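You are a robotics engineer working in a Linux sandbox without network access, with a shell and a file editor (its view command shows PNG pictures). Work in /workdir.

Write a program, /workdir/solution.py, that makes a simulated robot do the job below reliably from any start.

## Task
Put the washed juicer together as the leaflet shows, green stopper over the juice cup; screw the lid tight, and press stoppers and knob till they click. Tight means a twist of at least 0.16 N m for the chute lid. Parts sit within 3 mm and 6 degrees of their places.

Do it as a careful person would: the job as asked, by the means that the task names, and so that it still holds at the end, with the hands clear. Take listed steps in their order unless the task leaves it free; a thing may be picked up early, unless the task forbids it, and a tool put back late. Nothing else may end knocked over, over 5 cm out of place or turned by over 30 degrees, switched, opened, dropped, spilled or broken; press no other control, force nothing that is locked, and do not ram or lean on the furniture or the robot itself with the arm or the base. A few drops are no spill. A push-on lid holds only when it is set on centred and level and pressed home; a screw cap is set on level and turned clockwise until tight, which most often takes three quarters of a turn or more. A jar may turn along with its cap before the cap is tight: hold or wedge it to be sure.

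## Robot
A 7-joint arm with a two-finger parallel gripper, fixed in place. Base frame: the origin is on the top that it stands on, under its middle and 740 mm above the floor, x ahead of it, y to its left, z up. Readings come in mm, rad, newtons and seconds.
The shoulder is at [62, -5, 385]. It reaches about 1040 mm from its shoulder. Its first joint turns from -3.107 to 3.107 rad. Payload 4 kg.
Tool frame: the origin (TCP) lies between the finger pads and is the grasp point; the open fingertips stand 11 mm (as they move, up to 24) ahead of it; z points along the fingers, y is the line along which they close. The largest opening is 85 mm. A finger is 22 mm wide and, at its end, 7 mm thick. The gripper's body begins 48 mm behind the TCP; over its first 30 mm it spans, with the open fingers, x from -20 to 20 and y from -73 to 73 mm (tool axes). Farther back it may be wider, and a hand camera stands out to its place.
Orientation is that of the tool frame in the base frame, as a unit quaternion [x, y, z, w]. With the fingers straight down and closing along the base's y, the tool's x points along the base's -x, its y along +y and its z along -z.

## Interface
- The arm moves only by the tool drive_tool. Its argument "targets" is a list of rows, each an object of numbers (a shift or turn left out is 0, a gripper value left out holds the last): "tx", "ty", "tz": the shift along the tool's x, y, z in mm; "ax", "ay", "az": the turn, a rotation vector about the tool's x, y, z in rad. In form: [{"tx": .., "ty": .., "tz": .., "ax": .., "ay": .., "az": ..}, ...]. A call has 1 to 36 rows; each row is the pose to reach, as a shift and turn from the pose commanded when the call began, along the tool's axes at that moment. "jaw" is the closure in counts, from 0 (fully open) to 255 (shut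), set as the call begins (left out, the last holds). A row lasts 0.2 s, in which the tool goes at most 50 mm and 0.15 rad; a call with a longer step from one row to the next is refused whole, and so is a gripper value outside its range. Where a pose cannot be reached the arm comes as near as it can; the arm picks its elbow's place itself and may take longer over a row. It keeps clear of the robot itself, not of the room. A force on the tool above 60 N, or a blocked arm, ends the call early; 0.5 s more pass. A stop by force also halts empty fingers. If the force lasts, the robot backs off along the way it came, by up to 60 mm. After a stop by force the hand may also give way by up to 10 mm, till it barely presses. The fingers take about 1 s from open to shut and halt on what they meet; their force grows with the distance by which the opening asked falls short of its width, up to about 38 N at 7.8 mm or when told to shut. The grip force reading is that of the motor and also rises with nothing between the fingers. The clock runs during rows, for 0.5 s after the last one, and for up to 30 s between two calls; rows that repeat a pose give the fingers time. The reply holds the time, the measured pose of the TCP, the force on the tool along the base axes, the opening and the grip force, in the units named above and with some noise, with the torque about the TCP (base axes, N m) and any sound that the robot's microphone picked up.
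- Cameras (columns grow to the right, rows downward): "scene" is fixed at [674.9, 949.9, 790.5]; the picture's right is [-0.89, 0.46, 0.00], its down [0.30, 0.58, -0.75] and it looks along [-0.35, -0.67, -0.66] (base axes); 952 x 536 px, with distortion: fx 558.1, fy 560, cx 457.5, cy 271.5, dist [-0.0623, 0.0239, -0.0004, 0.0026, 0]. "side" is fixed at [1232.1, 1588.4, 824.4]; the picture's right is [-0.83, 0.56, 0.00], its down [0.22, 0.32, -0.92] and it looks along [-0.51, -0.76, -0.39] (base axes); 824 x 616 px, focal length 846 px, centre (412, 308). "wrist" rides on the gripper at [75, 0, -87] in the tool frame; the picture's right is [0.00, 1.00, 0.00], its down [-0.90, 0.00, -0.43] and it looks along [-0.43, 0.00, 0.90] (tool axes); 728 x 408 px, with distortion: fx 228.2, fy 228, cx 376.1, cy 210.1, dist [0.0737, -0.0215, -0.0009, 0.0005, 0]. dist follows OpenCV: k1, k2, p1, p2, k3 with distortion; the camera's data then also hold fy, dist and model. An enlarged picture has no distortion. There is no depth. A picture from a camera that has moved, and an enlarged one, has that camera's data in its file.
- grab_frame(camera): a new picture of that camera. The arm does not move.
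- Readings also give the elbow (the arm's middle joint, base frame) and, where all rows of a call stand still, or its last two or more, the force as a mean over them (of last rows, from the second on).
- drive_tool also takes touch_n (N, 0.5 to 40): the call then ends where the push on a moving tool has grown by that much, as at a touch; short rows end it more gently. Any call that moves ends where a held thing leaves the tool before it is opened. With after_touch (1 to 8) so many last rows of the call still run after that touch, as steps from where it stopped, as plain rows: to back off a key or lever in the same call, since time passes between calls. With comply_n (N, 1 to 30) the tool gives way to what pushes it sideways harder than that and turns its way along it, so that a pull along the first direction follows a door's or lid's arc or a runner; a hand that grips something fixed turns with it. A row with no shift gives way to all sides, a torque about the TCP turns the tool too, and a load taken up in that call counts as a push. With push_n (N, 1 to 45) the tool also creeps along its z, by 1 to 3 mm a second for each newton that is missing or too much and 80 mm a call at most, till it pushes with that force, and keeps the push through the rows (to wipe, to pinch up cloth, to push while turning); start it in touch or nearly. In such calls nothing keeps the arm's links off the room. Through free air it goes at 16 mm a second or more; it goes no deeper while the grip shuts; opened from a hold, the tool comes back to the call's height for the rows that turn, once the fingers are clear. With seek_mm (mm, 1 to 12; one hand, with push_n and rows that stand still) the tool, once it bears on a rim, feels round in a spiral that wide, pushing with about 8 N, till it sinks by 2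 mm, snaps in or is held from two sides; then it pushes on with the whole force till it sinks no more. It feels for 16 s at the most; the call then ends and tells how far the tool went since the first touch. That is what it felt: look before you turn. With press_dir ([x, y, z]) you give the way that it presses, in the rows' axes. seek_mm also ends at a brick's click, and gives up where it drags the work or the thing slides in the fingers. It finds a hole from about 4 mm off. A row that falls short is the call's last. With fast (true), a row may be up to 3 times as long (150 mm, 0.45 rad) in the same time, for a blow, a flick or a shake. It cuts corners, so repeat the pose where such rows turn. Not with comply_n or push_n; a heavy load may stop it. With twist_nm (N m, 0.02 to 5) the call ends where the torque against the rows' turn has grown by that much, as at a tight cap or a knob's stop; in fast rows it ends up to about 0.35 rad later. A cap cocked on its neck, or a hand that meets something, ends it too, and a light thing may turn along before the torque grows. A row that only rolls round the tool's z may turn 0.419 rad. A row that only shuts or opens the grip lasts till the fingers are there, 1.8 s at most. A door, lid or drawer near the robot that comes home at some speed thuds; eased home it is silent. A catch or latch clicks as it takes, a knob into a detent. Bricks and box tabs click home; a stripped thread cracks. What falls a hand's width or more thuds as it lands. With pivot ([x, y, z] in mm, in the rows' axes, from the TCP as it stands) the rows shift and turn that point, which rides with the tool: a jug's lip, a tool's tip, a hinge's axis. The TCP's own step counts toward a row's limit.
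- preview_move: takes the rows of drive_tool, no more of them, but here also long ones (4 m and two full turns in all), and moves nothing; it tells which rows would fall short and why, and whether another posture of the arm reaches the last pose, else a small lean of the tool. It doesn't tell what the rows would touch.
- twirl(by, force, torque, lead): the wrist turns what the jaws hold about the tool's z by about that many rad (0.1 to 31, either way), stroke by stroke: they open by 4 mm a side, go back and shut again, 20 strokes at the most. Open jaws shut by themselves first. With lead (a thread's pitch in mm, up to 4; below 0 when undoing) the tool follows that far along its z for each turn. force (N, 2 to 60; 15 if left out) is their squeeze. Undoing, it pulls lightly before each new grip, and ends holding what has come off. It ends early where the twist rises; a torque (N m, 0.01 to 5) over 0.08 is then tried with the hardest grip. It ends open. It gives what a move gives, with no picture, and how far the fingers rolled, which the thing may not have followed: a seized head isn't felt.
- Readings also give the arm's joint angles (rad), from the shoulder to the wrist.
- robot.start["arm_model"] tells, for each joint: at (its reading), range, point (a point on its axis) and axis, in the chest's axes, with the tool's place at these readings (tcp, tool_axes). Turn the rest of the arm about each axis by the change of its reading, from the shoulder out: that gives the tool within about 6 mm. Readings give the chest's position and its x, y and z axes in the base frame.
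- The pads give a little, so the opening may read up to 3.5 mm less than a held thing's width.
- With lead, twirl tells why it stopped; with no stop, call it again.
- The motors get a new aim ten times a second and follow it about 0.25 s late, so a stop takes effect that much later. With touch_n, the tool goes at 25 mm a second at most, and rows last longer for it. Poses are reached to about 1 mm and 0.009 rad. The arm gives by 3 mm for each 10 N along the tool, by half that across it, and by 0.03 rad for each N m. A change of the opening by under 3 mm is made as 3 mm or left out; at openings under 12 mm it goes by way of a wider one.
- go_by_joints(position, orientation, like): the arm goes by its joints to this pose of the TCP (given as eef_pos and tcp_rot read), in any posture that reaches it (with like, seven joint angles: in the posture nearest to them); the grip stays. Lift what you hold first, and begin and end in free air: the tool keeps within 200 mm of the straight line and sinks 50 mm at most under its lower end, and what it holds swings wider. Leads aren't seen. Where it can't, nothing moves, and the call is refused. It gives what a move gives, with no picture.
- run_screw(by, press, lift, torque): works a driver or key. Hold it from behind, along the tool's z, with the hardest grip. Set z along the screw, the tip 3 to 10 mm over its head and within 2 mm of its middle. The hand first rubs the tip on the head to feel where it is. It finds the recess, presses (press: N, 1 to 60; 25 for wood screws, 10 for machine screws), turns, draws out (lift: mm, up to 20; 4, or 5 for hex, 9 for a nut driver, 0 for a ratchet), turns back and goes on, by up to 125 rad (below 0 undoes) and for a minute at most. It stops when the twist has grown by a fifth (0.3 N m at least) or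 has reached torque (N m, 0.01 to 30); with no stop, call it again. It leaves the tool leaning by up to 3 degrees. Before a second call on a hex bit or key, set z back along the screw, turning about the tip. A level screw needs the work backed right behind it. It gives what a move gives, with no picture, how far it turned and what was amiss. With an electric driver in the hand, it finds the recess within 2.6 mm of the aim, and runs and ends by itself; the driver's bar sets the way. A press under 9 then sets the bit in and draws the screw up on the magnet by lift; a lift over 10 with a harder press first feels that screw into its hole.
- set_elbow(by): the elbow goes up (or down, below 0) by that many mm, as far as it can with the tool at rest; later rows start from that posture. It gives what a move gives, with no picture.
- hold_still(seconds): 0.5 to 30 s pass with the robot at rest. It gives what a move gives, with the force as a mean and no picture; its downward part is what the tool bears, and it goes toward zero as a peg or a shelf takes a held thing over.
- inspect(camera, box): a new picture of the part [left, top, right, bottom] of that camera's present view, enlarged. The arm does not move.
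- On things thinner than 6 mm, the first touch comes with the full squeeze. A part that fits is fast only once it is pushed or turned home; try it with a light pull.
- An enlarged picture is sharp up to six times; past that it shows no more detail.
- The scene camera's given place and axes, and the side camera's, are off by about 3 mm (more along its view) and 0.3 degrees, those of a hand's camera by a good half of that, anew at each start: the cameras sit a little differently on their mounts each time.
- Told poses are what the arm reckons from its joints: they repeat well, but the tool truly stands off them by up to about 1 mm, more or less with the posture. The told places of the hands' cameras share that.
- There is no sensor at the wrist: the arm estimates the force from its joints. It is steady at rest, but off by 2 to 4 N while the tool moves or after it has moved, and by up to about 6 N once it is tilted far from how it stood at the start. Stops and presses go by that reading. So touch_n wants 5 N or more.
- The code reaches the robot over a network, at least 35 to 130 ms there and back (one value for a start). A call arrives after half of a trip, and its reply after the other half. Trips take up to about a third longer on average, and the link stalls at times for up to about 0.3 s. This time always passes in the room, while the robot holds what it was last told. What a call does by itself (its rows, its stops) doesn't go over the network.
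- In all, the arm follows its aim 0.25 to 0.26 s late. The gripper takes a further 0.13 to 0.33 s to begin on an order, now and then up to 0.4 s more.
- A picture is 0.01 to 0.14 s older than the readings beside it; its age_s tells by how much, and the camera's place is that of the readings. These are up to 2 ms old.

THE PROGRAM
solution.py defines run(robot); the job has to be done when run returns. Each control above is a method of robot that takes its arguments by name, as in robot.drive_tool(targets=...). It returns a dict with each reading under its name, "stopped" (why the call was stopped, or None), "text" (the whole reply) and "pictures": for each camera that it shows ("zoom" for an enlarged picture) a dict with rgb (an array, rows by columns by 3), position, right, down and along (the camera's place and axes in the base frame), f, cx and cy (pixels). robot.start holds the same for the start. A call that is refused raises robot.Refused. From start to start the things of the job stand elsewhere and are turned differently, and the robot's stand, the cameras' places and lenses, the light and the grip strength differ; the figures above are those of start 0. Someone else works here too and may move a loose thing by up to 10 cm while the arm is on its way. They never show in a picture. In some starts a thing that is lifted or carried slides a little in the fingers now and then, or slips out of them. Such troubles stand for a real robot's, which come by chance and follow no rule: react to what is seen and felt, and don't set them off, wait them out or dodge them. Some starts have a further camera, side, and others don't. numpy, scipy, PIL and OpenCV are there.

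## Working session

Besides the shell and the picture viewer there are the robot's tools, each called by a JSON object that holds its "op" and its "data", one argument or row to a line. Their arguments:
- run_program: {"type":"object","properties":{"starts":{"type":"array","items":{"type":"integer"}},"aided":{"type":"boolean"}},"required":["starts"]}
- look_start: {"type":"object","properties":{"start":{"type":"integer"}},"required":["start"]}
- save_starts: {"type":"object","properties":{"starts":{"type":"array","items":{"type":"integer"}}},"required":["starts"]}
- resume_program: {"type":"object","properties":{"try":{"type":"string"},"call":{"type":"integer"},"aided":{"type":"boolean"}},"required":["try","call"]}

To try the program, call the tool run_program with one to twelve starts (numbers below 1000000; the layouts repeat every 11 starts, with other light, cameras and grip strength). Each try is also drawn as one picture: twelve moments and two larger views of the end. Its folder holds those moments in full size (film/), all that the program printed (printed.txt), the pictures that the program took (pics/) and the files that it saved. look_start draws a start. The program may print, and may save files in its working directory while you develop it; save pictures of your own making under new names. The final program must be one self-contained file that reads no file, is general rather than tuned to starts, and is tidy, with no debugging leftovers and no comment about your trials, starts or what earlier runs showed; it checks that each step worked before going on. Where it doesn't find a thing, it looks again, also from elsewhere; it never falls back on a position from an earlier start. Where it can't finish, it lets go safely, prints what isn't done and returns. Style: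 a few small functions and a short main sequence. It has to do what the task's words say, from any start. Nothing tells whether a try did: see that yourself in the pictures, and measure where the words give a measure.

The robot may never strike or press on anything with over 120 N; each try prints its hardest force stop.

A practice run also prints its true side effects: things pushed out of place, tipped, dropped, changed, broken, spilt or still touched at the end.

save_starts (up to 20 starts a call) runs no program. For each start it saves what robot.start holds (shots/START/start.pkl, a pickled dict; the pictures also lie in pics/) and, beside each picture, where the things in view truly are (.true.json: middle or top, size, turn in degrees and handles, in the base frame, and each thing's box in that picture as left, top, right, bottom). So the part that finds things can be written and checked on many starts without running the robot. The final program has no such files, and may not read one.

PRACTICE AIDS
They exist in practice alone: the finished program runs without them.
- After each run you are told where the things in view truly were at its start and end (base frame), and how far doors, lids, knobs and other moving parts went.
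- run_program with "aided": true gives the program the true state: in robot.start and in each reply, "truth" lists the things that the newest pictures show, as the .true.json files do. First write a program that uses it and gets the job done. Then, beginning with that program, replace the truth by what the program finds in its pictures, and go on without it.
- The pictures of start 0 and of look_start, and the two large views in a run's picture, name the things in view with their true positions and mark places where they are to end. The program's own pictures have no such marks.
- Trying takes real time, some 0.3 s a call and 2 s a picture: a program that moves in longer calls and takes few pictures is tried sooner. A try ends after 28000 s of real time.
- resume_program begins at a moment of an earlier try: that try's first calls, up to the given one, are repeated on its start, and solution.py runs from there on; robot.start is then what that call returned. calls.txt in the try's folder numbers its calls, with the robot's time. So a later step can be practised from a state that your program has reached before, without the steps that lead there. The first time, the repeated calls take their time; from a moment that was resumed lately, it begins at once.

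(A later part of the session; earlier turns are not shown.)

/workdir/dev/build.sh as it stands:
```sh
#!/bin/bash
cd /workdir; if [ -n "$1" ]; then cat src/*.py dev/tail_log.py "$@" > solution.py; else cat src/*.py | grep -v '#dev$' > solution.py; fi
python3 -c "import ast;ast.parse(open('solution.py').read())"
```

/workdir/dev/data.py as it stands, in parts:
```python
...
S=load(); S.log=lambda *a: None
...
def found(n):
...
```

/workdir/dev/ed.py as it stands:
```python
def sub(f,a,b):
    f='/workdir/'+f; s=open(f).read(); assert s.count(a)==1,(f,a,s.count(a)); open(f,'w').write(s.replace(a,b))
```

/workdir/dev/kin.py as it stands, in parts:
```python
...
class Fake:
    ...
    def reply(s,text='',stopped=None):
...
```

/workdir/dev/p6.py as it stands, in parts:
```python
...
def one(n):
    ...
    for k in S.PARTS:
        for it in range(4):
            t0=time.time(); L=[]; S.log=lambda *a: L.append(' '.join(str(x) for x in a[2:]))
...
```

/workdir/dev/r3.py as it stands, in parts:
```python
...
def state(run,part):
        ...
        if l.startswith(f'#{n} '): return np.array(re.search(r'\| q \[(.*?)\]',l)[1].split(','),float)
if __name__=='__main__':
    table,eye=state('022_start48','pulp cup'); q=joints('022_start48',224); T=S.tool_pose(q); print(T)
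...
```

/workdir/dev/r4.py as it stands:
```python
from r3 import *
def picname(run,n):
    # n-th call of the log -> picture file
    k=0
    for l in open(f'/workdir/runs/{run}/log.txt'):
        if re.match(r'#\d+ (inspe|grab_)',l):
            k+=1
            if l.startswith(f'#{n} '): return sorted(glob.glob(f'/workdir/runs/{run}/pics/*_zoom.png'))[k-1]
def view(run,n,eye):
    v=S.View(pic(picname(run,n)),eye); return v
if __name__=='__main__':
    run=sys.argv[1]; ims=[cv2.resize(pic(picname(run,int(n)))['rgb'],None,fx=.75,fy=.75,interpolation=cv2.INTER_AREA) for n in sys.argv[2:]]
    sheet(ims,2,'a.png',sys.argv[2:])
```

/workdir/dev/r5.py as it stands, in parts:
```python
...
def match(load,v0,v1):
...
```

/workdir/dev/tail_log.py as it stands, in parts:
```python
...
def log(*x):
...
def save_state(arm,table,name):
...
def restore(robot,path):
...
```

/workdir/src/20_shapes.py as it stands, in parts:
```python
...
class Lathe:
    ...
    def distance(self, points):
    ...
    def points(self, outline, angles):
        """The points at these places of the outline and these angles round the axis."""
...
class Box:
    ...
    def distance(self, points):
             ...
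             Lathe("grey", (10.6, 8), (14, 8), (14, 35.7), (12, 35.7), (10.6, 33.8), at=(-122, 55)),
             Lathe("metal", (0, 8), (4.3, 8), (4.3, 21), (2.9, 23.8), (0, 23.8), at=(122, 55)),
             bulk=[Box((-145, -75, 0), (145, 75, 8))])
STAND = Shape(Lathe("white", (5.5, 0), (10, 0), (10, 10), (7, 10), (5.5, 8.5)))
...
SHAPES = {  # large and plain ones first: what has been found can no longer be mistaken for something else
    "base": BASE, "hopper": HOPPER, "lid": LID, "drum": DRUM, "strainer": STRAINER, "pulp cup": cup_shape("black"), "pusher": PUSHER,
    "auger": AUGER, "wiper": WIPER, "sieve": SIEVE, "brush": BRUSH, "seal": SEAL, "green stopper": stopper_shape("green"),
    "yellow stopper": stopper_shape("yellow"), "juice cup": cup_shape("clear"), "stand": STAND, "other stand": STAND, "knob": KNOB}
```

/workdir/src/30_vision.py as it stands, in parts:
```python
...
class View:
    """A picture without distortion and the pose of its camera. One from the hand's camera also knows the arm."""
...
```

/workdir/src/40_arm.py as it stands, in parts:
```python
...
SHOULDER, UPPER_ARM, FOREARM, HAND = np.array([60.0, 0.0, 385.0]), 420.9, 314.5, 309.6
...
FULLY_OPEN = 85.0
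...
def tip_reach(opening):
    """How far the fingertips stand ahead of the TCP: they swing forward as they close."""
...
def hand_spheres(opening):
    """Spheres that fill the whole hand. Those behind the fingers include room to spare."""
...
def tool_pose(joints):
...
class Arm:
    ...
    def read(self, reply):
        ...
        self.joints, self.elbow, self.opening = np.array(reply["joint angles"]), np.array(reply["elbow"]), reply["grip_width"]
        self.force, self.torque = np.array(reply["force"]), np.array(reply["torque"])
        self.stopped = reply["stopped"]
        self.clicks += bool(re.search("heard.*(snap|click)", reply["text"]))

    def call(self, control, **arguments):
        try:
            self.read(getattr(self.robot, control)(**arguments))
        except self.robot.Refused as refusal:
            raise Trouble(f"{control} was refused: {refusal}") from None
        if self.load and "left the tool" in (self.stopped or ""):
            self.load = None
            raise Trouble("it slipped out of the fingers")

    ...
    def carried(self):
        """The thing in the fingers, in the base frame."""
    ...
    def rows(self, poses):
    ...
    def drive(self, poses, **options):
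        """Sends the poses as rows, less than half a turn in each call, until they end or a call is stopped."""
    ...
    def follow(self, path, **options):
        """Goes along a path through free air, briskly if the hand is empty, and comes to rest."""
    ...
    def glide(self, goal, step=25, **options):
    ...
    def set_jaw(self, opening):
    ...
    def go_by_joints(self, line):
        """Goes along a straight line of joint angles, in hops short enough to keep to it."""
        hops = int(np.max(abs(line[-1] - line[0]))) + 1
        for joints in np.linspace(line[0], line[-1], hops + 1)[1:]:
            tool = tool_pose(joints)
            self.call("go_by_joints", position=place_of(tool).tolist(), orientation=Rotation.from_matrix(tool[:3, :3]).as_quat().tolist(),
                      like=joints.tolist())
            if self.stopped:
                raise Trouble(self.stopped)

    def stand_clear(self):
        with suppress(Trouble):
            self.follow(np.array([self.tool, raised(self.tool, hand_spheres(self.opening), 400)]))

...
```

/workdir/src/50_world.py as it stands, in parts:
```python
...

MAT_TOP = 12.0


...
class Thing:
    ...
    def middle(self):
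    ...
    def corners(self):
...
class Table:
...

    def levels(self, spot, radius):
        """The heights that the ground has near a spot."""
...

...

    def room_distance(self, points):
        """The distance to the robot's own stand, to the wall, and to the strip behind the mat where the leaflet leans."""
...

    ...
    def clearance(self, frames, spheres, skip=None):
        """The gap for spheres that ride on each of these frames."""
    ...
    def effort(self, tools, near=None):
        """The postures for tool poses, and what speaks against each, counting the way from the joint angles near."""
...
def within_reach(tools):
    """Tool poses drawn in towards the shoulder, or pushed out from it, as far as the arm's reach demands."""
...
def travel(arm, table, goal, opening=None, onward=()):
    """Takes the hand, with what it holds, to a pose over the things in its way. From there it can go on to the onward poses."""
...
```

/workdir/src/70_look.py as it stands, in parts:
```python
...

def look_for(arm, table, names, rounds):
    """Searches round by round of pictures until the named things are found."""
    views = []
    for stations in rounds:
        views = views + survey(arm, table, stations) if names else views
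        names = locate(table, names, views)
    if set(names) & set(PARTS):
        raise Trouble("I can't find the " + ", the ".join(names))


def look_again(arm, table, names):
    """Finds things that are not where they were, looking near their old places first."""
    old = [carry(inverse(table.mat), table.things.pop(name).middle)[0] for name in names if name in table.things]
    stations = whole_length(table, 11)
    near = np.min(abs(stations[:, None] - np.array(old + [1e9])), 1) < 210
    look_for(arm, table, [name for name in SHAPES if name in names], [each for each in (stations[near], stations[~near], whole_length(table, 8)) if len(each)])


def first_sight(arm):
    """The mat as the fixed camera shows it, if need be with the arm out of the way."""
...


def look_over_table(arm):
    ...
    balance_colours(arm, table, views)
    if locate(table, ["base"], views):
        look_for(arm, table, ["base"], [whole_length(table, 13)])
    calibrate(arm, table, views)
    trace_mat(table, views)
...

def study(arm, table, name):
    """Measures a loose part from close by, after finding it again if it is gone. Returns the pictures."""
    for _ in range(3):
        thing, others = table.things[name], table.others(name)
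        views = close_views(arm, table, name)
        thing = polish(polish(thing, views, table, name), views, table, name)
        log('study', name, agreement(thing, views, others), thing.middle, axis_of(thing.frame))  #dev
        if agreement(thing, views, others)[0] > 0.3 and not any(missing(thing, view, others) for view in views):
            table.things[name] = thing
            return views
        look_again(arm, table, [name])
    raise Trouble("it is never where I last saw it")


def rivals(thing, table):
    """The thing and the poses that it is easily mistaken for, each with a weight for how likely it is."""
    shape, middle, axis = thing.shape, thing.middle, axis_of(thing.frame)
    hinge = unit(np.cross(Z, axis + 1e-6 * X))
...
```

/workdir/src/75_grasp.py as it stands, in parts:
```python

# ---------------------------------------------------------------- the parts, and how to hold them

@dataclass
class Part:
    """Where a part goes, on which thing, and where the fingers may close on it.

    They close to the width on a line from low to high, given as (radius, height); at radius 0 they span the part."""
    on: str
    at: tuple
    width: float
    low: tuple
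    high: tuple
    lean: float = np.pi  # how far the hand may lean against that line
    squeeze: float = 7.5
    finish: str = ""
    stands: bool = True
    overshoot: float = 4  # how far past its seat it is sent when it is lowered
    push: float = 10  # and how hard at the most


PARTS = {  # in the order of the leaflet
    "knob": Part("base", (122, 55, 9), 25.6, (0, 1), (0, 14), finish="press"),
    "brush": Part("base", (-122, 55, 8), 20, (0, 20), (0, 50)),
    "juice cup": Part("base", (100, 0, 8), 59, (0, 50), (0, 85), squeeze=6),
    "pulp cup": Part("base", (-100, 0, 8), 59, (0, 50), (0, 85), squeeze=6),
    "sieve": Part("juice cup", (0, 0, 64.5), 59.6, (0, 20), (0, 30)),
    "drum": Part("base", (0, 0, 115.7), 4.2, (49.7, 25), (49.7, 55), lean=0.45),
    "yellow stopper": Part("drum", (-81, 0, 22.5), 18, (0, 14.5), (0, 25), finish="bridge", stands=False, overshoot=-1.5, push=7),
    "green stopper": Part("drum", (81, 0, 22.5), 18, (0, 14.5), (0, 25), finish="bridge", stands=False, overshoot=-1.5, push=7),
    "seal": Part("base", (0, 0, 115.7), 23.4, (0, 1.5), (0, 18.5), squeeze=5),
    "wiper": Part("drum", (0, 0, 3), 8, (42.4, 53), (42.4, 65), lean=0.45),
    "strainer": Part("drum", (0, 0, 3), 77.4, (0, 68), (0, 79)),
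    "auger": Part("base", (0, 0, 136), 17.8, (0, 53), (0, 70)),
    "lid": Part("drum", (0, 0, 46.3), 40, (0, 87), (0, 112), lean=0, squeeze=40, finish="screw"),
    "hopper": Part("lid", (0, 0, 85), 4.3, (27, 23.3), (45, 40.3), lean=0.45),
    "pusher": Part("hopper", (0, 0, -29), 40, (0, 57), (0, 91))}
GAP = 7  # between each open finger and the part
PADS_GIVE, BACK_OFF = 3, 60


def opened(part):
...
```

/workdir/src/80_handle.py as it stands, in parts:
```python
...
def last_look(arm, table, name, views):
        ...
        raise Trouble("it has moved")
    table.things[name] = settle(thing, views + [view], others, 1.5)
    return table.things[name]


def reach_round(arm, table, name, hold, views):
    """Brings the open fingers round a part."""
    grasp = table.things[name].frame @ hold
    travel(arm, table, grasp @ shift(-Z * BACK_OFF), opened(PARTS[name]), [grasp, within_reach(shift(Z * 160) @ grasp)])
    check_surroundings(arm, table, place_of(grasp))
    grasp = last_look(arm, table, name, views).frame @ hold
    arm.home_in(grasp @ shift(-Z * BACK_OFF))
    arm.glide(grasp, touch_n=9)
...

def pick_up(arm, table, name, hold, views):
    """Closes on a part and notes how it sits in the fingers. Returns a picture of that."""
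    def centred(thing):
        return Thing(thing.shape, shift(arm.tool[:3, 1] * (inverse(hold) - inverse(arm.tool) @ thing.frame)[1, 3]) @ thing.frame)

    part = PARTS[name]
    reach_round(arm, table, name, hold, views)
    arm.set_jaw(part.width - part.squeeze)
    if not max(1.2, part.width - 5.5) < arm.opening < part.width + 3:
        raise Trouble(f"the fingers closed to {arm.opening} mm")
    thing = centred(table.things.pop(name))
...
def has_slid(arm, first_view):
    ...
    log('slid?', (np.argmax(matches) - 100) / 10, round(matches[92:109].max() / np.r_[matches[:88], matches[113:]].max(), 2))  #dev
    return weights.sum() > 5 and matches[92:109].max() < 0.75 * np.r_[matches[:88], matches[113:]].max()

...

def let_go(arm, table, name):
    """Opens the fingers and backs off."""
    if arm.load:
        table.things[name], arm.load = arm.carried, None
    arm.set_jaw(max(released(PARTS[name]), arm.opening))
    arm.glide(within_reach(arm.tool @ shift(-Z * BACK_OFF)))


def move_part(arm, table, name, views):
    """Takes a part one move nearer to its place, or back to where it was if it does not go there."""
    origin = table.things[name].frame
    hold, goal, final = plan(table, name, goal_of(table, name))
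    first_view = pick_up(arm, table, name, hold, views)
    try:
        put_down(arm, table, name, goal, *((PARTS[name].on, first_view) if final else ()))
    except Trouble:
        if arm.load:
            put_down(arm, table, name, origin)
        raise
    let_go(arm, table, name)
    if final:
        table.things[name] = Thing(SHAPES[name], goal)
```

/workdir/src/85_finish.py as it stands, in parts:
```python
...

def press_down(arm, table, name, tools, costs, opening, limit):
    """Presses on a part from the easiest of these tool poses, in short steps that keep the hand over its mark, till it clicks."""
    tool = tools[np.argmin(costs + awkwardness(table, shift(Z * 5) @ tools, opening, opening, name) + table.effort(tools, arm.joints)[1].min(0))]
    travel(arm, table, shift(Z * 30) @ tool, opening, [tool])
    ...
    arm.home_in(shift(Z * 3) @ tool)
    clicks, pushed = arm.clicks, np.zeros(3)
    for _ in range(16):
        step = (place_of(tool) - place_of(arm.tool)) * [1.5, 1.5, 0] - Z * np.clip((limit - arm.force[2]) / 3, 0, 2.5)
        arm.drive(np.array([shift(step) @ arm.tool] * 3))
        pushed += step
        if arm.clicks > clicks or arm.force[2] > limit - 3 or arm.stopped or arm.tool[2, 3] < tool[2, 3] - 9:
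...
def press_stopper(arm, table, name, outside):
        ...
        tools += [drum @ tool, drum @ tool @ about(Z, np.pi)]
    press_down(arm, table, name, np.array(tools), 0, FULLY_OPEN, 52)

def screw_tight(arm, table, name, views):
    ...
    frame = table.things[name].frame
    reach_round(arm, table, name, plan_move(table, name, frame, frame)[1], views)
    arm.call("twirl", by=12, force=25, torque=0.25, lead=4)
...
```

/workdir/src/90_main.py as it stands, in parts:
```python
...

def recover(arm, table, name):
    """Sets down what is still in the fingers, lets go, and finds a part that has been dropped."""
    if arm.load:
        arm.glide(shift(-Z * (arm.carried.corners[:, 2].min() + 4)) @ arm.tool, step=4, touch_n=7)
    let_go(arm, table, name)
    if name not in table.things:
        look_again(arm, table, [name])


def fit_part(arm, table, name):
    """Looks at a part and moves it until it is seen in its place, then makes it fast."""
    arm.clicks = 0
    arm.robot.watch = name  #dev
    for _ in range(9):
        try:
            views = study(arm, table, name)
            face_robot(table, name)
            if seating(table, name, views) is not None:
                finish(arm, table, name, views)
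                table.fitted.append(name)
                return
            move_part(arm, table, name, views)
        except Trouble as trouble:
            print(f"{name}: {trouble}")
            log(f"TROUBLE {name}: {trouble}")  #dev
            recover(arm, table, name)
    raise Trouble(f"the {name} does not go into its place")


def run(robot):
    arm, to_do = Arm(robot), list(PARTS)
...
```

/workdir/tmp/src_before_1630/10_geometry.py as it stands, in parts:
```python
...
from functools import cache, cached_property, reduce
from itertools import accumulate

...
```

```bash
cd /workdir; cp -r src tmp/src_before_grips
cd dev; cat > e1.py <<'E'
from ed import sub
import os; os.chdir('/workdir')
# ---- shapes: the tray is ground
sub('src/20_shapes.py','''(0, 23.8), at=(122, 55)),
             bulk=[Box((-145, -75, 0), (145, 75, 8))])''','''(0, 23.8), at=(122, 55)))''')
# ---- table
sub('src/50_world.py','''MAT_TOP = 12.0
''','''MAT_TOP, TRAY_TOP, TRAY_HALF = 12.0, 20.0, np.array([145, 75])
''')
s=open('src/50_world.py').read(); a=s.index('    def levels(self'); b=s.index('    def room_distance(')
s=s[:a]+'''    def slabs(self):
        """The frames, half sides and heights of what things rest on: the mat, and the tray of the motor base."""
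        base = self.things.get("base")
        return [(self.mat, self.half, MAT_TOP)] + ([(shift(-Z * base.frame[2, 3]) @ base.frame, TRAY_HALF, TRAY_TOP)] if base else [])

    def ground(self, places):
        """The height of the ground under places."""
        return np.max([top * np.all(abs(carry(inverse(frame), places)[..., :2]) < half, -1) for frame, half, top in self.slabs()], 0)

    def levels(self, spot, radius):
        """The heights that the ground has near a spot."""
        return np.unique(self.ground(spot + radius * about(Z, full_turn(12))[:, :3, 0]))

    def grounded(self, thing):
        """A thing that seems a little above or in the ground, set on it."""
        height = np.min(thing.corners[:, 2] - self.ground(thing.corners * 0.9 + thing.middle * 0.1))
        return Thing(thing.shape, shift(-Z * height) @ thing.frame) if abs(height) < 3.5 else thing

    def vacant_ground(self, things):
        """A fine grid of places on and around the mat, and which of them these things leave free."""
        x, y = np.meshgrid(*(np.arange(-half - 170, half + 170, 3.0) for half in self.half))
        places = carry(self.mat, np.dstack([x, y, 0 * x]))
        places[..., 2] = self.ground(places)
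        vacant = self.room_distance(places) > 0
        for thing in things:
            vacant &= length(places[..., :2] - thing.middle[:2]) > thing.shape.radius
        return places, vacant

    def ground_distance(self, points):
        slabs = [box_distance(carry(inverse(frame), points), [*-half, -50], [*half, top]) for frame, half, top in self.slabs()]
        return np.min([points[..., 2], *slabs], 0)

'''+s[b:]
open('src/50_world.py','w').write(s)
# ---- arm
sub('src/40_arm.py','''        self.force, self.torque = np.array(reply["force"]), np.array(reply["torque"])
        self.stopped = reply["stopped"]
''','''        self.force, self.grip_force, self.stopped = np.array(reply["force"]), reply["gripper_force"], reply["stopped"]
''')
sub('src/40_arm.py','''        try:
            self.read(getattr(self.robot, control)(**arguments))
        except self.robot.Refused as refusal:
            raise Trouble(f"{control} was refused: {refusal}") from None
''','''        self.read(getattr(self.robot, control)(**arguments))
''')
sub('src/40_arm.py','''        """Goes along a straight line of joint angles, in hops short enough to keep to it."""
        hops = int(np.max(abs(line[-1] - line[0]))) + 1
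        for joints in np.linspace(line[0], line[-1], hops + 1)[1:]:
            tool = tool_pose(joints)
            self.call("go_by_joints", position=place_of(tool).tolist(), orientation=Rotation.from_matrix(tool[:3, :3]).as_quat().tolist(),
                      like=joints.tolist())
            if self.stopped:
''','''        """Goes along a straight line of joint angles, in hops short enough to keep to it. A hop that is refused is made in rows."""
        hops = int(np.max(abs(line[-1] - line[0]))) + 1
        for start, end in pairwise(np.linspace(line[0], line[-1], hops + 1)):
            tools = tool_pose(np.linspace(start, end, 7))
            try:
                self.call("go_by_joints", position=place_of(tools[-1]).tolist(), like=end.tolist(),
                          orientation=Rotation.from_matrix(tools[-1, :3, :3]).as_quat().tolist())
            except self.robot.Refused:
                self.follow(np.concatenate([self.tool[None], tools[1:]]))
            if self.stopped:
''')
sub('src/40_arm.py','with suppress(Trouble):','with suppress(Trouble, self.robot.Refused):')
sub('src/10_geometry.py','import accumulate','import accumulate, pairwise')
# ---- looking
s=open('src/70_look.py').read(); a=s.index('def look_for('); b=s.index('def first_sight(')
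s=s[:a]+'''def look_for(arm, table, names, rounds):
    """Searches round by round of pictures until the named things are found."""
    views = []
    for stations in rounds:
        if names and len(stations):
            views += survey(arm, table, stations)
            names = locate(table, names, views)


def look_again(arm, table, names):
    """Searches for things that are not where they were, near their old places first."""
    old = [carry(inverse(table.mat), table.things.pop(name).middle)[0] for name in names]
    stations = whole_length(table, 11)
    near = np.min(abs(stations[:, None] - old), 1) < 210
    look_for(arm, table, [name for name in SHAPES if name in names], [stations[near], stations[~near], whole_length(table, 8)])


'''+s[b:]
open('src/70_look.py','w').write(s)
sub('src/70_look.py','''    if locate(table, ["base"], views):
        look_for(arm, table, ["base"], [whole_length(table, 13)])
''','''    look_for(arm, table, locate(table, ["base"], views), [whole_length(table, 13)])
    if "base" not in table.things:
        raise Trouble("I can't find the motor base")
''')
s=open('src/70_look.py').read(); a=s.index('def study('); b=s.index('def rivals(')
s=s[:a]+'''def study(arm, table, name):
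    """Measures a loose part from close by, after finding it again if it is gone. Returns the pictures."""
    if name not in table.things:
        look_for(arm, table, [name], [whole_length(table, 11), whole_length(table, 8)])
    for _ in range(2):
        table.things.setdefault(name, Thing(SHAPES[name], goal_of(table, name)))  # if it lies nowhere, it may have fallen into its place
        views, others = close_views(arm, table, name), table.others(name)
        thing = polish(polish(table.things[name], views, table, name), views, table, name)
        log('study', name, agreement(thing, views, others), thing.middle, axis_of(thing.frame))  #dev
        if agreement(thing, views, others)[0] > 0.3 and not any(missing(thing, view, others) for view in views):
            table.things[name] = table.grounded(thing)
            return views
        look_again(arm, table, [name])
    raise Trouble("I can't find it")


'''+s[b:]
open('src/70_look.py','w').write(s)
E
python3 e1.py; cd ..; grep -n "torque" src/*.py | cut -c1-140
```

```text
src/85_finish.py:79:    arm.call("twirl", by=12, force=25, torque=0.25, lead=4)
src/85_finish.py:80:    tight = "torque asked for" in (arm.stopped or "")
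```

```bash
cd /workdir/dev; cat > e2.py <<'E'
from ed import sub
import os; os.chdir('/workdir')
s=open('src/70_look.py').read(); a=s.index('def study('); b=s.index('def rivals(')
s=s[:a]+'''def study(arm, table, name):
    """Measures a loose part from close by and returns the pictures. One that lies nowhere about may have fallen into its place."""
    if name not in table.things:
        look_for(arm, table, [name], [whole_length(table, 11), whole_length(table, 8)])
    table.things.setdefault(name, Thing(SHAPES[name], goal_of(table, name)))
    views, others = close_views(arm, table, name), table.others(name)
    thing = polish(polish(table.things[name], views, table, name), views, table, name)
    log('study', name, agreement(thing, views, others), thing.middle, axis_of(thing.frame))  #dev
    if agreement(thing, views, others)[0] < 0.3 or any(missing(thing, view, others) for view in views):
        look_again(arm, table, [name])
        raise Trouble("it is not where I last saw it")
    table.things[name] = table.grounded(thing)
    return views


'''+s[b:]
open('src/70_look.py','w').write(s)

open('src/75_grasp.py','w').write('''
# ---------------------------------------------------------------- the parts, and how to hold them

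GAP = 7  # between each open finger and the part
RELEASE, PADS_GIVE, BACK_OFF = 11, 3, 60


@dataclass(frozen=True)
class Grip:
    """The fingers close to this width on a line from low to high, given as (radius, height).

    At radius 0 they span the part. Otherwise they pinch its wall, coming from the high end."""
    width: float
    low: tuple
    high: tuple
    lean: float = np.pi  # how far the hand may lean against that line
    squeeze: float = 7.5

    @property
    def opened(self):
        return min(self.width + 2 * GAP, FULLY_OPEN)

    @property
    def released(self):
        return min(self.width + RELEASE - 1, FULLY_OPEN)


@dataclass
class Part:
    """Where a part goes, and on which thing. Of its grips the first is the usual one; the others serve when it has toppled."""
    on: str
    at: tuple
    grips: list
    finish: str = ""
    stands: bool = True
    overshoot: float = 4  # how far past its seat it is sent when it is lowered
    push: float = 10  # and how hard at the most


@dataclass
class Move:
    """A way to take a part: the tool's pose in the part's frame, and the part's frame at the end."""
    cost: float = np.inf
    grip: Grip = None
    hold: np.ndarray = None
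    goal: np.ndarray = None
    final: bool = True


CUP_GRIPS = [Grip(59, (0, 50), (0, 85), squeeze=6), Grip(57, (0, 2), (0, 50), squeeze=6)]
STOPPER = dict(grips=[Grip(18, (0, 14.5), (0, 25))], finish="bridge", stands=False, overshoot=-1.5, push=7)
PARTS = {  # in the order of the leaflet
    "knob": Part("base", (122, 55, 9), [Grip(25.6, (0, 1), (0, 14))], finish="press"),
    "brush": Part("base", (-122, 55, 8), [Grip(20, (0, 20), (0, 50))]),
    "juice cup": Part("base", (100, 0, 8), CUP_GRIPS),
    "pulp cup": Part("base", (-100, 0, 8), CUP_GRIPS),
    "sieve": Part("juice cup", (0, 0, 64.5), [Grip(59.6, (0, 20), (0, 30))]),
    "drum": Part("base", (0, 0, 115.7), [Grip(4.2, (49.7, 25), (49.7, 55), lean=0.45)]),
    "yellow stopper": Part("drum", (-81, 0, 22.5), **STOPPER),
    "green stopper": Part("drum", (81, 0, 22.5), **STOPPER),
    "seal": Part("base", (0, 0, 115.7), [Grip(23.4, (0, 1.5), (0, 18.5), squeeze=5)]),
    "wiper": Part("drum", (0, 0, 3), [Grip(8, (42.4, 53), (42.4, 65), lean=0.8), Grip(9.4, (42.8, 9), (42.8, 0), lean=0.8)]),
    "strainer": Part("drum", (0, 0, 3), [Grip(77.4, (0, 68), (0, 79)), Grip(76, (0, 2), (0, 68), squeeze=6)]),
    "auger": Part("base", (0, 0, 136), [Grip(17.8, (0, 53), (0, 70))]),
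    "lid": Part("drum", (0, 0, 46.3), [Grip(40, (0, 87), (0, 112), lean=0, squeeze=40), Grip(40, (0, 87), (0, 112))], finish="screw"),
    "hopper": Part("lid", (0, 0, 85), [Grip(4.3, (27, 23.3), (45, 40.3), lean=0.45), Grip(47, (0, 0), (0, 16))]),
    "pusher": Part("hopper", (0, 0, -29), [Grip(40, (0, 57), (0, 91)), Grip(32, (0, 3), (0, 54))])}
AWKWARD = 18  # a move that costs more is worth looking for another


@cache
def holds(shape, grip):
    """Tool poses in a part's frame that close on it, each spun about the part's axis in 24 steps, and what speaks against each."""
    (low_radius, low), (radius, high) = grip.low, grip.high
    span = np.hypot(radius - low_radius, high - low)
    leans = [lean for lean in np.arange(-15, 16) * np.pi / 16 if abs(lean) <= grip.lean]
    downs = [-7, -3.5, -1, *np.linspace(0.2, 1, 5) * span]
    lean, down, depth, roll = combinations(leans, downs, [0, 1.5, 3, 5, 8, 12, 16], [0, np.pi] if radius else [0])
    line = shift((0, radius, high)) @ about(X, -np.arctan2(radius - low_radius, high - low))
    tools = line @ shift(-np.outer(down, Z)) @ about(Y, np.pi + lean) @ about(Z, roll) @ shift(np.outer(depth - tip_reach(grip.width), Z))
    touched = carry(inverse(tools) @ line, -np.outer(np.arange(0.25, span, 0.5), Z)) - Z * tip_reach(grip.width)
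    on_pad = (abs(touched[..., 0]) < 10.5) & (touched[..., 2] < -0.5) & (touched[..., 2] > -35)
    contact, bite = np.sum(on_pad, 1) / 2, np.max(-touched[..., 2] * on_pad, 1)
    own = [np.min(shape.distance(carry(tools @ shift(-Z * back), centres)) - radii, 1)
           for back, (centres, radii) in [(0, hand_spheres(grip.width))] + [(back, hand_spheres(grip.opened)) for back in (0, 10, 25, 45)]]
    good = (contact >= 6) & (bite > 2) & (own[0] > (-2.5 if radius else -1)) & (np.min(own[1:], 0) > 2)
    cost = 30 / np.maximum(contact, 1) + 6 / np.maximum(bite, 1) + abs(lean) * (4 if radius else 0.8) + 0.02 * depth
    return about(Z, full_turn(24)) @ tools[good, None], cost[good]


def slant(tools):
    """What speaks against a hand that does not point down, or has one finger above the other."""
    return np.where(tools[..., 2, 2] < 0.06, 0.8 * angle_between(axis_of(tools), -Z) ** 2 + 2 * abs(tools[..., 2, 1]), np.inf)


def awkwardness(table, tools, width, opening, skip):
    """What speaks against tool poses at which the fingers close or open: the slant, the reach, and things in the way."""
    cost, back, gaps = slant(tools), tools @ shift(-Z * BACK_OFF), np.full(tools.shape[:-2], 12.0)
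    poses = [(tools, width - PADS_GIVE), (tools, opening), (back, opening), (shift(Z * 60) @ back, opening), (shift(Z * 50) @ tools, width),
             (shift(Z * 20) @ tools, width), (tools @ shift(-Z * 15), opening), (tools @ shift(-Z * 35), opening)]
    for index, (each, jaw) in enumerate(poses):
        left = np.isfinite(cost) & (gaps > 0.3)
        if left.any():
            gaps[left] = np.minimum(gaps[left], table.clearance(each[left], hand_spheres(jaw), skip))
            cost[left] += table.effort(each[left])[1].min(0) / 2 if index in (0, 2, 4) else 0
    return np.where(gaps > 0.3, cost + 5 / (np.maximum(gaps, 0) + 0.7), np.inf)


def move_with(grip, table, name, start, goal):
    """The best move that takes a part from one frame to another in this grip. A round part may end turned about its axis."""
    (tools, cost), best = holds(SHAPES[name], grip), Move()
    turning = np.zeros((24, 24)) if SHAPES[name].round else np.where(np.eye(24), 0, np.inf)
    at_least = cost + slant(start @ tools).min(1) + slant(goal @ tools).min(1) + 1
    for batch in np.array_split(np.argsort(at_least), len(cost) // 30 + 1):
        if at_least[batch[0]] >= best.cost:
            break
        placing = awkwardness(table, goal @ tools[batch], grip.width, grip.released, name)
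        batch, placing = (each[np.isfinite(placing).any(1)] for each in (batch, placing))
        picking = awkwardness(table, start @ tools[batch], grip.width, grip.opened, name)
        total = cost[batch, None, None] + picking[:, :, None] + placing[:, None, :] + turning
        if total.min(initial=np.inf) < best.cost:
            index, first, last = np.unravel_index(np.argmin(total), total.shape)
            spins = tools[batch[index]]
            best = Move(total.min(), grip, spins[first], goal @ spins[last] @ inverse(spins[first]))
    return best


def best_move(table, name, start, goal):
    best = Move()
    for grip in PARTS[name].grips:
        if best.cost > AWKWARD:
            best = min(best, move_with(grip, table, name, start, goal), key=lambda move: move.cost)
    return best


def resting_places(table, name):
    """Frames for a part, standing and on its side, on free spots of the mat that are easy to reach."""
    shape = SHAPES[name]
    x, y, z = combinations(*(np.arange(50 - half, half - 50, 15) for half in table.half), [MAT_TOP])
    spots = carry(table.mat, np.c_[x, y, z])
    homeward = unit((SHOULDER - spots) * [1, 1, 0])
    things = table.others(name)
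    room = np.min([thing.distance(spots + up * (Z + homeward)) for thing in things for up in (5, 40, 80)], 0) - shape.radius
    marks = np.minimum(room, 70) - 0.2 * abs(length(spots[:, :2] - SHOULDER[:2]) - 480) - 100 * (table.levels_differ(spots, shape.size + 10))
    tilts = about(Y, np.radians(np.arange(56, 121))) @ shift(-shape.middle)
    depths = carry(tilts, shape.corners)[..., 2].min(1)
    on_side = shift(-Z * depths.max()) @ tilts[np.argmax(depths)]
    for side in (x < 0, x >= 0):
        best = np.argmax(np.where(side, marks, -np.inf))
        if PARTS[name].stands:
            yield shift(spots[best])
        yield from shift(spots[best]) @ about(Z, np.arctan2(*homeward[best, 1::-1]) + full_turn(4)) @ on_side


def plan(table, name):
    """The next move of a part: straight to its goal if that goes well, else to where it can be taken anew."""
    start, goal = table.things[name].frame, goal_of(table, name)
    best = best_move(table, name, start, goal)
    log('plan', name, round(best.cost, 1))  #dev
    for rest in resting_places(table, name) if best.cost > AWKWARD else ():
        move = best_move(table, name, start, rest)
        if move.cost + 3 < best.cost:
            stuck = 30 + 20 * (axis_of(rest) @ axis_of(start) > 0.9) - 10 * axis_of(rest)[2]
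            move.cost, move.final = move.cost + min(best_move(table, name, rest, goal).cost, stuck), False
            log('plan via', axis_of(rest), round(move.cost, 1))  #dev
            best = min(best, move, key=lambda move: move.cost)
    if not np.isfinite(best.cost):
        raise Trouble("I can't get the fingers round it")
    return best
''')
sub('src/75_grasp.py','''    things = table.others(name)
    room = np.min([thing.distance(spots + up * (Z + homeward)) for thing in things for up in (5, 40, 80)], 0) - shape.radius
    marks = np.minimum(room, 70) - 0.2 * abs(length(spots[:, :2] - SHOULDER[:2]) - 480) - 100 * (table.levels_differ(spots, shape.size + 10))
''','''    room = [thing.distance(spots + up * (Z + homeward)) for thing in table.others(name) for up in (5, 40, 80)]
    room = np.min(room + [box_distance(carry(inverse(table.things["base"].frame), spots)[:, :2], -TRAY_HALF, TRAY_HALF)], 0) - shape.radius
    marks = np.minimum(room, 70) - 0.2 * abs(length(spots[:, :2] - SHOULDER[:2]) - 480)
''')

sub('src/80_handle.py','''    table.things[name] = settle(thing, views + [view], others, 1.5)
''','''    table.things[name] = table.grounded(settle(thing, views + [view], others, 1.5))
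''')
sub('src/80_handle.py','''def reach_round(arm, table, name, hold, views):
    """Brings the open fingers round a part."""
    grasp = table.things[name].frame @ hold
    travel(arm, table, grasp @ shift(-Z * BACK_OFF), opened(PARTS[name]), [grasp, within_reach(shift(Z * 160) @ grasp)])
    check_surroundings(arm, table, place_of(grasp))
    grasp = last_look(arm, table, name, views).frame @ hold
''','''def reach_round(arm, table, name, move, views):
    """Brings the open fingers round a part."""
    grasp = table.things[name].frame @ move.hold
    travel(arm, table, grasp @ shift(-Z * BACK_OFF), move.grip.opened, [grasp, within_reach(shift(Z * 160) @ grasp)])
    check_surroundings(arm, table, place_of(grasp))
    grasp = last_look(arm, table, name, views).frame @ move.hold
''')
sub('src/80_handle.py','def pick_up(arm, table, name, hold, views):','def pick_up(arm, table, name, move, views):')
sub('src/80_handle.py','(inverse(hold) - inverse','(inverse(move.hold) - inverse')
sub('src/80_handle.py','''    part = PARTS[name]
    reach_round(arm, table, name, hold, views)
    arm.set_jaw(part.width - part.squeeze)
    if not max(1.2, part.width - 5.5) < arm.opening < part.width + 3:
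''','''    reach_round(arm, table, name, move, views)
    arm.set_jaw(move.grip.width - move.grip.squeeze)
    if not max(1.2, move.grip.width - 5.5) < arm.opening < move.grip.width + 3:
''')
sub('src/80_handle.py','''    return weights.sum() > 5 and matches[92:109].max() < 0.75 * np.r_[matches[:88], matches[113:]].max()''',
'''    return weights.sum() > 5 and matches[87:114].max() < 0.75 * np.r_[matches[:85], matches[116:]].max()''')
s=open('src/80_handle.py').read(); a=s.index('def let_go(')
s=s[:a]+'''def let_go(arm, table, name):
    """Opens the fingers and backs off."""
    if arm.load:
        table.things[name], arm.load = arm.carried, None
    if arm.grip_force > 3:
        arm.set_jaw(arm.opening + RELEASE)
    arm.glide(within_reach(arm.tool @ shift(-Z * BACK_OFF)))


def move_part(arm, table, name, views, wary):
    """Takes a part one move nearer to its place, or back to where it was if it does not go there."""
    origin, move = table.things[name].frame, plan(table, name)
    first_view = pick_up(arm, table, name, move, views)
    try:
        put_down(arm, table, name, move.goal, move.final and PARTS[name].on, move.final and wary and first_view)
    except Trouble:
        if arm.load:
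            put_down(arm, table, name, origin)
        raise
    let_go(arm, table, name)
    if move.final:
        table.things[name] = Thing(SHAPES[name], move.goal)
'''
open('src/80_handle.py','w').write(s)

sub('src/85_finish.py','''def press_down(arm, table, name, tools, costs, opening, limit):
    """Presses on a part from the easiest of these tool poses, in short steps that keep the hand over its mark, till it clicks."""
''','''def press_down(arm, table, name, tools, costs, opening, limit, inwards=0.0):
    """Presses on a part from the easiest of these tool poses, in short steps that keep the hand over its mark, till it clicks.

    A share of the push can be sent inwards, towards the middle of what the part sits on."""
''')
sub('src/85_finish.py','''    clicks, pushed = arm.clicks, np.zeros(3)
''','''    clicks, pushed = arm.clicks, np.zeros(3)
    aside = tool[:3, 0] * np.sign(tool[:3, 0] @ (table.things[PARTS[name].on].middle - place_of(tool)))
''')
sub('src/85_finish.py','''        arm.drive(np.array([shift(step) @ arm.tool] * 3))
''','''        if inwards and arm.force[2] > 10:
            step += aside * (0.12 * (inwards * arm.force[2] + arm.force @ aside) - step @ aside)
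        arm.drive(np.array([shift(step) @ arm.tool] * 3))
''')
sub('src/85_finish.py','np.array(tools), 0, FULLY_OPEN, 52)','np.array(tools), 0, FULLY_OPEN, 54, inwards=0.2)')
sub('src/85_finish.py','plan_move(table, name, frame, frame)[1], views)','best_move(table, name, frame, frame), views)')
s=open('src/90_main.py').read(); a=s.index('def recover('); b=s.index('def run(')
s=s[:a]+'''def recover(arm, table, name):
    """Sets down what is still in the fingers, and lets go."""
    with suppress(Trouble, arm.robot.Refused):
        if arm.load:
            arm.glide(shift(-Z * (arm.carried.corners[:, 2].min() + 4)) @ arm.tool, step=4, touch_n=7)
    with suppress(Trouble, arm.robot.Refused):
        let_go(arm, table, name)


def fit_part(arm, table, name):
    """Looks at a part and moves it until it is seen in its place, then makes it fast."""
    arm.clicks = 0
    arm.robot.watch = name  #dev
    for attempt in range(12):
        try:
            views = study(arm, table, name)
            face_robot(table, name)
            if seating(table, name, views) is not None:
                finish(arm, table, name, views)
                table.fitted.append(name)
                return
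            move_part(arm, table, name, views, wary=attempt < 5)
        except (Trouble, arm.robot.Refused) as trouble:
            print(f"{name}: {trouble}")
            log(f"TROUBLE {name}: {trouble}")  #dev
            recover(arm, table, name)
    raise Trouble(f"the {name} does not go into its place")


'''+s[b:]
open('src/90_main.py','w').write(s)
sub('src/90_main.py','    except Trouble as trouble:\n        print(f"Stopped','    except (Trouble, robot.Refused) as trouble:\n        print(f"Stopped')
E
python3 e2.py; cat > s4.py <<'E'
# odd poses: does the planner get each part home?
from r3 import *
import time
from multiprocessing import Pool
names=list(S.PARTS)
def one(job):
    run,name,kind=job; cv2.setNumThreads(1); t0=time.process_time()
    i=names.index(name); table,eye=state(run,names[i-1] if i else 'survey'); shape=S.SHAPES[name]
    rests=[r for r in S.resting_places(table,name) if r[2,2]<.99]
    if kind=='inv':
        f=S.shift(np.r_[S.carry(rests[4],shape.middle)[:2],12+shape.height])@S.about(S.X,np.pi)
    else:
        m=S.carry(rests[4],shape.middle); f=S.shift(m)@S.about(S.Z,kind)@S.shift(-m)@rests[4]
    out=[]
    for _ in range(5):
        table.things[name]=S.Thing(shape,f); S.face_robot(table,name)
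        try: mv=S.plan(table,name)
        except S.Trouble: out.append('STUCK'); break
        out.append('g%d l%.0f c%.0f>%s'%(S.PARTS[name].grips.index(mv.grip),np.degrees(S.angle_between(S.axis_of(mv.hold),-S.Z)),mv.cost,'goal' if mv.final else '%.0f'%np.degrees(np.arccos(np.clip(mv.goal[2,2],-1,1))))); f=mv.goal
        if mv.final: break
    return f'{name} {kind} {out} {time.process_time()-t0:.0f}s'
if __name__=='__main__':
    jobs=[(sys.argv[1],n,k) for n in (sys.argv[2:] or names) if n not in('drum','green stopper','pulp cup') for k in (2.4,'inv') if not(k=='inv' and n in('brush','yellow stopper','seal','auger','lid'))]
    with Pool(2) as p:
        for o in p.imap(one,jobs): print(o,flush=True)
E
export OMP_NUM_THREADS=1 OPENBLAS_NUM_THREADS=1; timeout 570 python3 s4.py 023_start61
```

```text
knob 2.4 ['g0 l90 c17>90', 'g0 l34 c11>goal'] 58s
knob inv ['g0 l124 c25>90', 'g0 l34 c11>goal'] 43s
brush 2.4 ['g0 l90 c14>90', 'g0 l45 c8>goal'] 80s
juice cup 2.4 ['g0 l56 c10>goal'] 7s
juice cup inv ['g0 l135 c11>89', 'g0 l23 c5>goal'] 60s
sieve 2.4 ['g0 l56 c14>0', 'g0 l0 c8>goal'] 62s
sieve inv ['STUCK'] 18s
yellow stopper 2.4 ['g0 l68 c9>goal'] 8s
seal 2.4 ['g0 l79 c36>90', 'g0 l90 c36>90', 'g0 l79 c36>90', 'g0 l90 c36>90', 'g0 l90 c36>90'] 356s
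wiper 2.4 ['g1 l135 c21>90', 'g0 l22 c10>goal'] 149s
wiper inv ['g1 l135 c20>90', 'g0 l22 c10>goal'] 71s
strainer 2.4 ['g0 l90 c13>goal'] 6s
strainer inv ['g1 l135 c15>89', 'g0 l56 c9>goal'] 83s
```

```bash
cd /workdir/dev; pkill -f s4.py; export OMP_NUM_THREADS=1 OPENBLAS_NUM_THREADS=1; cat > s3.py <<'E'
from r3 import *
import time
names=list(S.PARTS); name=sys.argv[1]; i=names.index(name)
table,eye=state('023_start61',names[i-1]); shape=S.SHAPES[name]
allr=list(S.resting_places(table,name)); rests=[r for r in allr if r[2,2]<.99]
f=rests[4] if len(sys.argv)<3 else S.shift(np.r_[S.carry(rests[4],shape.middle)[:2],12+shape.height])@S.about(S.X,np.pi)
table.things[name]=t=S.Thing(shape,f); S.face_robot(table,name); t=table.things[name]
print(t.middle,S.axis_of(t.frame), S.carry(S.inverse(table.mat),t.middle))
for k,o in table.things.items():
    d=S.length(o.middle[:2]-t.middle[:2])
    if d<200: print(k,o.middle,round(d))
p=S.PARTS[name].grips[0]; tools,cost=S.holds(shape,p)
lean=(np.degrees(S.angle_between(S.axis_of(tools[:,0]),-S.Z))/11.25).round()*11.25
pk=S.awkwardness(table,t.frame@tools,p.width,p.opened,name).min(1)
pl=S.awkwardness(table,S.goal_of(table,name)@tools,p.width,p.released,name).min(1)
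st=[S.awkwardness(table,r@tools,p.width,p.released,name).min(1) for r in allr[5:]]
print('lean n cost pick goal | rests | sums')
for l in np.unique(lean): m=lean==l; print(l,m.sum(),np.array([cost[m].min(),pk[m].min(),pl[m].min()]),np.array([s[m].min() for s in st]),np.array([(cost+pk+s)[m].min() for s in st]))
E
timeout 280 python3 s3.py seal & timeout 280 python3 s3.py sieve inv > /tmp/o2; wait; cat /tmp/o2
```

```text
[680.66  36.25  23.7 ] [-1.   -0.06  0.  ] [260.13 -54.01  23.7 ]
lid [539.96 134.43  68.  ] 172
pusher [709.93 -47.12  59.  ] 88
seal [680.66  36.25  23.7 ] 0
stand [ 607.21 -116.55   17.  ] 170
juice cup [494.6   -2.49  62.5 ] 190
sieve [496.41  -2.24  99.5 ] 188
lean n cost pick goal | rests | sums
0.0 39 [2.12  inf 1.1 ] [0.39  inf  inf  inf  inf] [inf inf inf inf inf]
11.25 78 [2.29  inf 3.35] [0.5 inf inf inf inf] [inf inf inf inf inf]
22.5 78 [2.46  inf  inf] [0.75  inf  inf  inf  inf] [inf inf inf inf inf]
33.75 80 [2.65  inf  inf] [0.93  inf  inf  inf 2.46] [inf inf inf inf inf]
45.0 82 [2.9 inf inf] [1.19  inf  inf  inf 1.72] [inf inf inf inf inf]
56.25 80 [3.13 2.24  inf] [1.91 2.24 4.33  inf 1.22] [ inf 8.44  inf  inf 7.42]
67.5 82 [3.33 0.72  inf] [ inf 0.72 1.81  inf 0.85] [ inf 5.73 8.68  inf 5.87]
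78.75 82 [3.52 0.52  inf] [ inf 0.52 0.66 0.74 0.59] [ inf 5.56 5.87 7.71 5.63]
90.0 70 [3.72 0.54  inf] [ inf 0.54 0.54 0.54 0.54] [ inf 5.7  5.7  8.31 5.7 ]
101.25 84 [3.83 0.68  inf] [ inf 0.65 0.59 0.52 0.66] [ inf 6.8  6.46 8.12 8.34]
112.5 90 [3.96  inf  inf] [ inf  inf 0.85 0.72 1.81] [inf inf inf inf inf]
123.75 88 [4.07  inf  inf] [ inf  inf 1.22 2.24 4.33] [inf inf inf inf inf]
135.0 102 [4.15  inf  inf] [ inf  inf 1.72  inf  inf] [inf inf inf inf inf]
146.25 100 [4.2 inf inf] [ inf  inf 2.46  inf  inf] [inf inf inf inf inf]
157.5 100 [4.24  inf  inf] [inf inf inf inf inf] [inf inf inf inf inf]
168.75 100 [4.38  inf  inf] [inf inf inf inf inf] [inf inf inf inf inf]
[680.66  36.25  27.  ] [ 0. -0. -1.] [260.13 -54.01  27.  ]
lid [539.96 134.43  68.  ] 172
pusher [709.93 -47.12  59.  ] 88
sieve [680.66  36.25  27.  ] 0
seal [ 669.97 -107.27   22.  ] 144
green stopper [580.73 -81.98  21.02] 155
yellow stopper [ 639.13 -128.13   20.9 ] 170
stand [ 607.21 -116.55   17.  ] 170
juice cup [494.6   -2.49  62.5 ] 190
lean n cost pick goal | rests | sums
0.0 35 [3.5   inf 1.85] [0.39  inf  inf  inf  inf] [inf inf inf inf inf]
11.25 70 [3.66  inf 3.93] [0.43  inf  inf  inf 1.39] [inf inf inf inf inf]
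22.5 70 [3.83  inf  inf] [0.58 2.52  inf  inf 1.07] [inf inf inf inf inf]
33.75 72 [ 4. inf inf] [0.83 1.85 2.16  inf 0.82] [inf inf inf inf inf]
45.0 74 [4.19  inf  inf] [1.1  0.5  0.82  inf 0.62] [inf inf inf inf inf]
56.25 76 [4.37  inf  inf] [1.6  0.42 0.48 0.99 0.48] [inf inf inf inf inf]
67.5 78 [4.56  inf  inf] [ inf 0.39 0.4  1.   0.4 ] [inf inf inf inf inf]
78.75 78 [4.75  inf  inf] [ inf 0.87 0.51 0.58 0.51] [inf inf inf inf inf]
90.0 70 [4.95  inf  inf] [ inf  inf 0.67 0.53 1.31] [inf inf inf inf inf]
101.25 80 [5.08  inf  inf] [ inf  inf 0.88 1.87 1.51] [inf inf inf inf inf]
112.5 86 [5.18  inf  inf] [ inf  inf 1.15 2.12 3.19] [inf inf inf inf inf]
123.75 84 [5.3 inf inf] [ inf  inf 1.49 4.    inf] [inf inf inf inf inf]
135.0 94 [5.39  inf  inf] [inf inf inf inf inf] [inf inf inf inf inf]
146.25 92 [5.46  inf  inf] [inf inf inf inf inf] [inf inf inf inf inf]
157.5 92 [5.58  inf  inf] [inf inf inf inf inf] [inf inf inf inf inf]
168.75 92 [5.72 4.3   inf] [inf inf inf inf inf] [inf inf inf inf inf]
```

```bash
cd /workdir/dev; cat > e3.py <<'E'
from ed import sub
import os; os.chdir('/workdir')
s=open('src/75_grasp.py').read(); a=s.index('    for side in (x < 0, x >= 0):')
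s=s[:a]+'''    best = [np.argmax(np.where(side, marks, -np.inf)) for side in (x < 0, x >= 0)]
    headings = np.arctan2(homeward[best, 1], homeward[best, 0]) + np.array([[0.5], [-0.5], [0], [1]]) * np.pi
    return [*shift(spots[best])] * PARTS[name].stands + [*(shift(spots[best]) @ about(Z, headings) @ on_side).reshape(-1, 4, 4)]


def plan(table, name, start, rests):
    """The next move of a part: to its goal if that goes well, else to a rest where it can be taken anew. Its cost counts those after it."""
    best, upright = best_move(table, name, start, goal_of(table, name)), [rest for rest in rests if rest[2, 2] > 0.99]
    log('plan', name, len(rests), round(best.cost, 1))  #dev
    for tried, rest in enumerate(rests):
        if best.cost < AWKWARD + 1.5 * tried:
            break
        move = best_move(table, name, start, rest)
        if move.cost + 3 < best.cost:
            onward = plan(table, name, rest, [] if rest[2, 2] > 0.99 else upright).cost
            move.cost, move.final = move.cost + min(onward, 60 + 20 * (axis_of(rest) @ axis_of(start) > 0.9) - 10 * rest[2, 2]), False
            log('plan via', len(rests), axis_of(rest), round(move.cost, 1))  #dev
            best = min(best, move, key=lambda move: move.cost)
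    return best
'''
open('src/75_grasp.py','w').write(s)
sub('src/75_grasp.py','[Grip(59.6, (0, 20), (0, 30))]','[Grip(59.6, (0, 20), (0, 30)), Grip(49, (0, 6), (0, 17), squeeze=9)]')
sub('src/80_handle.py','''    origin, move = table.things[name].frame, plan(table, name)
    first_view''','''    origin = table.things[name].frame
    move = plan(table, name, origin, resting_places(table, name))
    first_view''')
sub('src/80_handle.py','''    """Brings the open fingers round a part."""
''','''    """Brings the open fingers round a part."""
    if not move.grip:
        raise Trouble("I can't get the fingers round it")
''')
sub('dev/s4.py','''        try: mv=S.plan(table,name)
        except S.Trouble: out.append('STUCK'); break
''','''        mv=S.plan(table,name,table.things[name].frame,S.resting_places(table,name))
        if not mv.grip: out.append('STUCK'); break
''')
sub('dev/s4.py',"if r[2,2]<.99]","if r[2,2]<.99]; rests[4]=rests[5]")
sub('dev/s4.py',"range(5)","range(4)")
E
python3 e3.py; export OMP_NUM_THREADS=1 OPENBLAS_NUM_THREADS=1; timeout 570 python3 s4.py 023_start61 seal sieve auger lid hopper pusher knob brush
```

```text
seal 2.4 ['g0 l90 c25>90', 'g0 l67 c19>0', 'g0 l0 c6>goal'] 68s
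sieve 2.4 ['g0 l56 c15>0', 'g0 l0 c8>goal'] 15s
sieve inv ['g1 l135 c28>66', 'g0 l34 c14>0', 'g0 l0 c8>goal'] 38s
auger 2.4 ['g0 l113 c21>113', 'g0 l79 c14>0', 'g0 l0 c3>goal'] 25s
lid 2.4 ['g1 l90 c8>goal'] 4s
hopper 2.4 ['g0 l47 c5>goal'] 1s
hopper inv ['g1 l124 c16>58', 'g0 l47 c5>goal'] 4s
pusher 2.4 ['g0 l56 c6>goal'] 6s
pusher inv ['g0 l124 c12>86', 'g0 l56 c6>goal'] 14s
knob 2.4 ['g0 l90 c17>90', 'g0 l34 c11>goal'] 19s
knob inv ['g0 l124 c25>90', 'g0 l34 c11>goal'] 39s
brush 2.4 ['g0 l90 c15>90', 'g0 l45 c9>goal'] 29s
```

```bash
cd /workdir/dev; cat > s5.py <<'E'
# redo the first search on saved survey pictures
from r4 import *
import time
from multiprocessing import Pool
def one(run):
    cv2.setNumThreads(1); t0=time.process_time()
    table,eye=state(run,'survey'); old=dict(table.things); table.things={'base':old['base']}
    vs=[S.View(pic(f),eye) for f in sorted(glob.glob(f'/workdir/runs/{run}/pics/*_zoom.png'))[:10]]; out=[]
    for n in list(S.SHAPES)[1:]:
        sc,t=S.search(n,vs,table)
        if sc>S.FOUND: table.things[n]=t
        d=S.length(t.middle-old[n].middle) if t and n in old else -1
        if sc<.48 or abs(d)>2: out.append(f'{n} {sc:.2f} d{d:.0f}')
    return f'{run} {out} {time.process_time()-t0:.0f}s'
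if __name__=='__main__':
    with Pool(2) as p:
        for o in p.imap(one,sys.argv[1:]): print(o,flush=True)
E
export OMP_NUM_THREADS=1 OPENBLAS_NUM_THREADS=1; cat > s6.py <<'E'
from r4 import *
run='023_start60'; table,eye=state(run,'knob'); table.things.pop('brush')
ns=[int(l.split()[0][1:]) for l in open(f'/workdir/runs/{run}/log.txt') if re.match(r'#\d+ inspe',l)]; ns=[n for n in ns if n>89][:11]
vs=[view(run,n,eye) for n in ns]; sc,t=S.search('brush',vs,table); print(sc,t.middle,S.axis_of(t.frame))
table.things['brush']=t; S.log=print; mv=S.plan(table,'brush',t.frame,S.resting_places(table,'brush')); print(mv.cost,mv.final)
E
timeout 100 python3 s6.py; timeout 470 python3 s5.py $(cd ../runs; ls -d 02[23]_start*)
```

```text
0.5445176835809018 [421.64 134.19  68.  ] [0. 0. 1.]
plan brush 10 7.5
7.463130638325635 True
022_start13 ['brush 0.45 d0'] 78s
022_start45 [] 74s
022_start47 [] 50s
022_start48 ['knob 0.44 d0'] 69s
022_start51 ['brush 0.45 d0'] 54s
022_start53 [] 60s
023_start58 [] 34s
023_start59 [] 62s
023_start60 [] 69s
023_start61 [] 43s
023_start63 [] 72s
```

```bash
cd /workdir; cat > dev/mkres.sh <<'E'
#!/bin/bash
# mkres.sh RUN PREV_STATE 'python setup' name1 name2...
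run=$1; st=$2; setup=$3; shift 3; names=$(printf "'%s'," "$@")
cat > /workdir/tmp/t_res.py <<EOF
def run(robot):
    arm,table=restore(robot,'/workdir/runs/$run/state_$st.pkl'); T=table.things
    $setup
    try:
        for name in [$names]:
            log('=====',name); fit_part(arm,table,name); save_state(arm,table,name)
        print('done')
    except Trouble as t: print('STOPPED',t)
    arm.stand_clear()
EOF
/workdir/dev/build.sh /workdir/tmp/t_res.py
E
chmod +x dev/mkres.sh; dev/mkres.sh 023_start58 'yellow stopper' "T['green stopper']=Thing(SHAPES['green stopper'],goal_of(table,'green stopper'))" 'green stopper'
```

```text
(no output)
```

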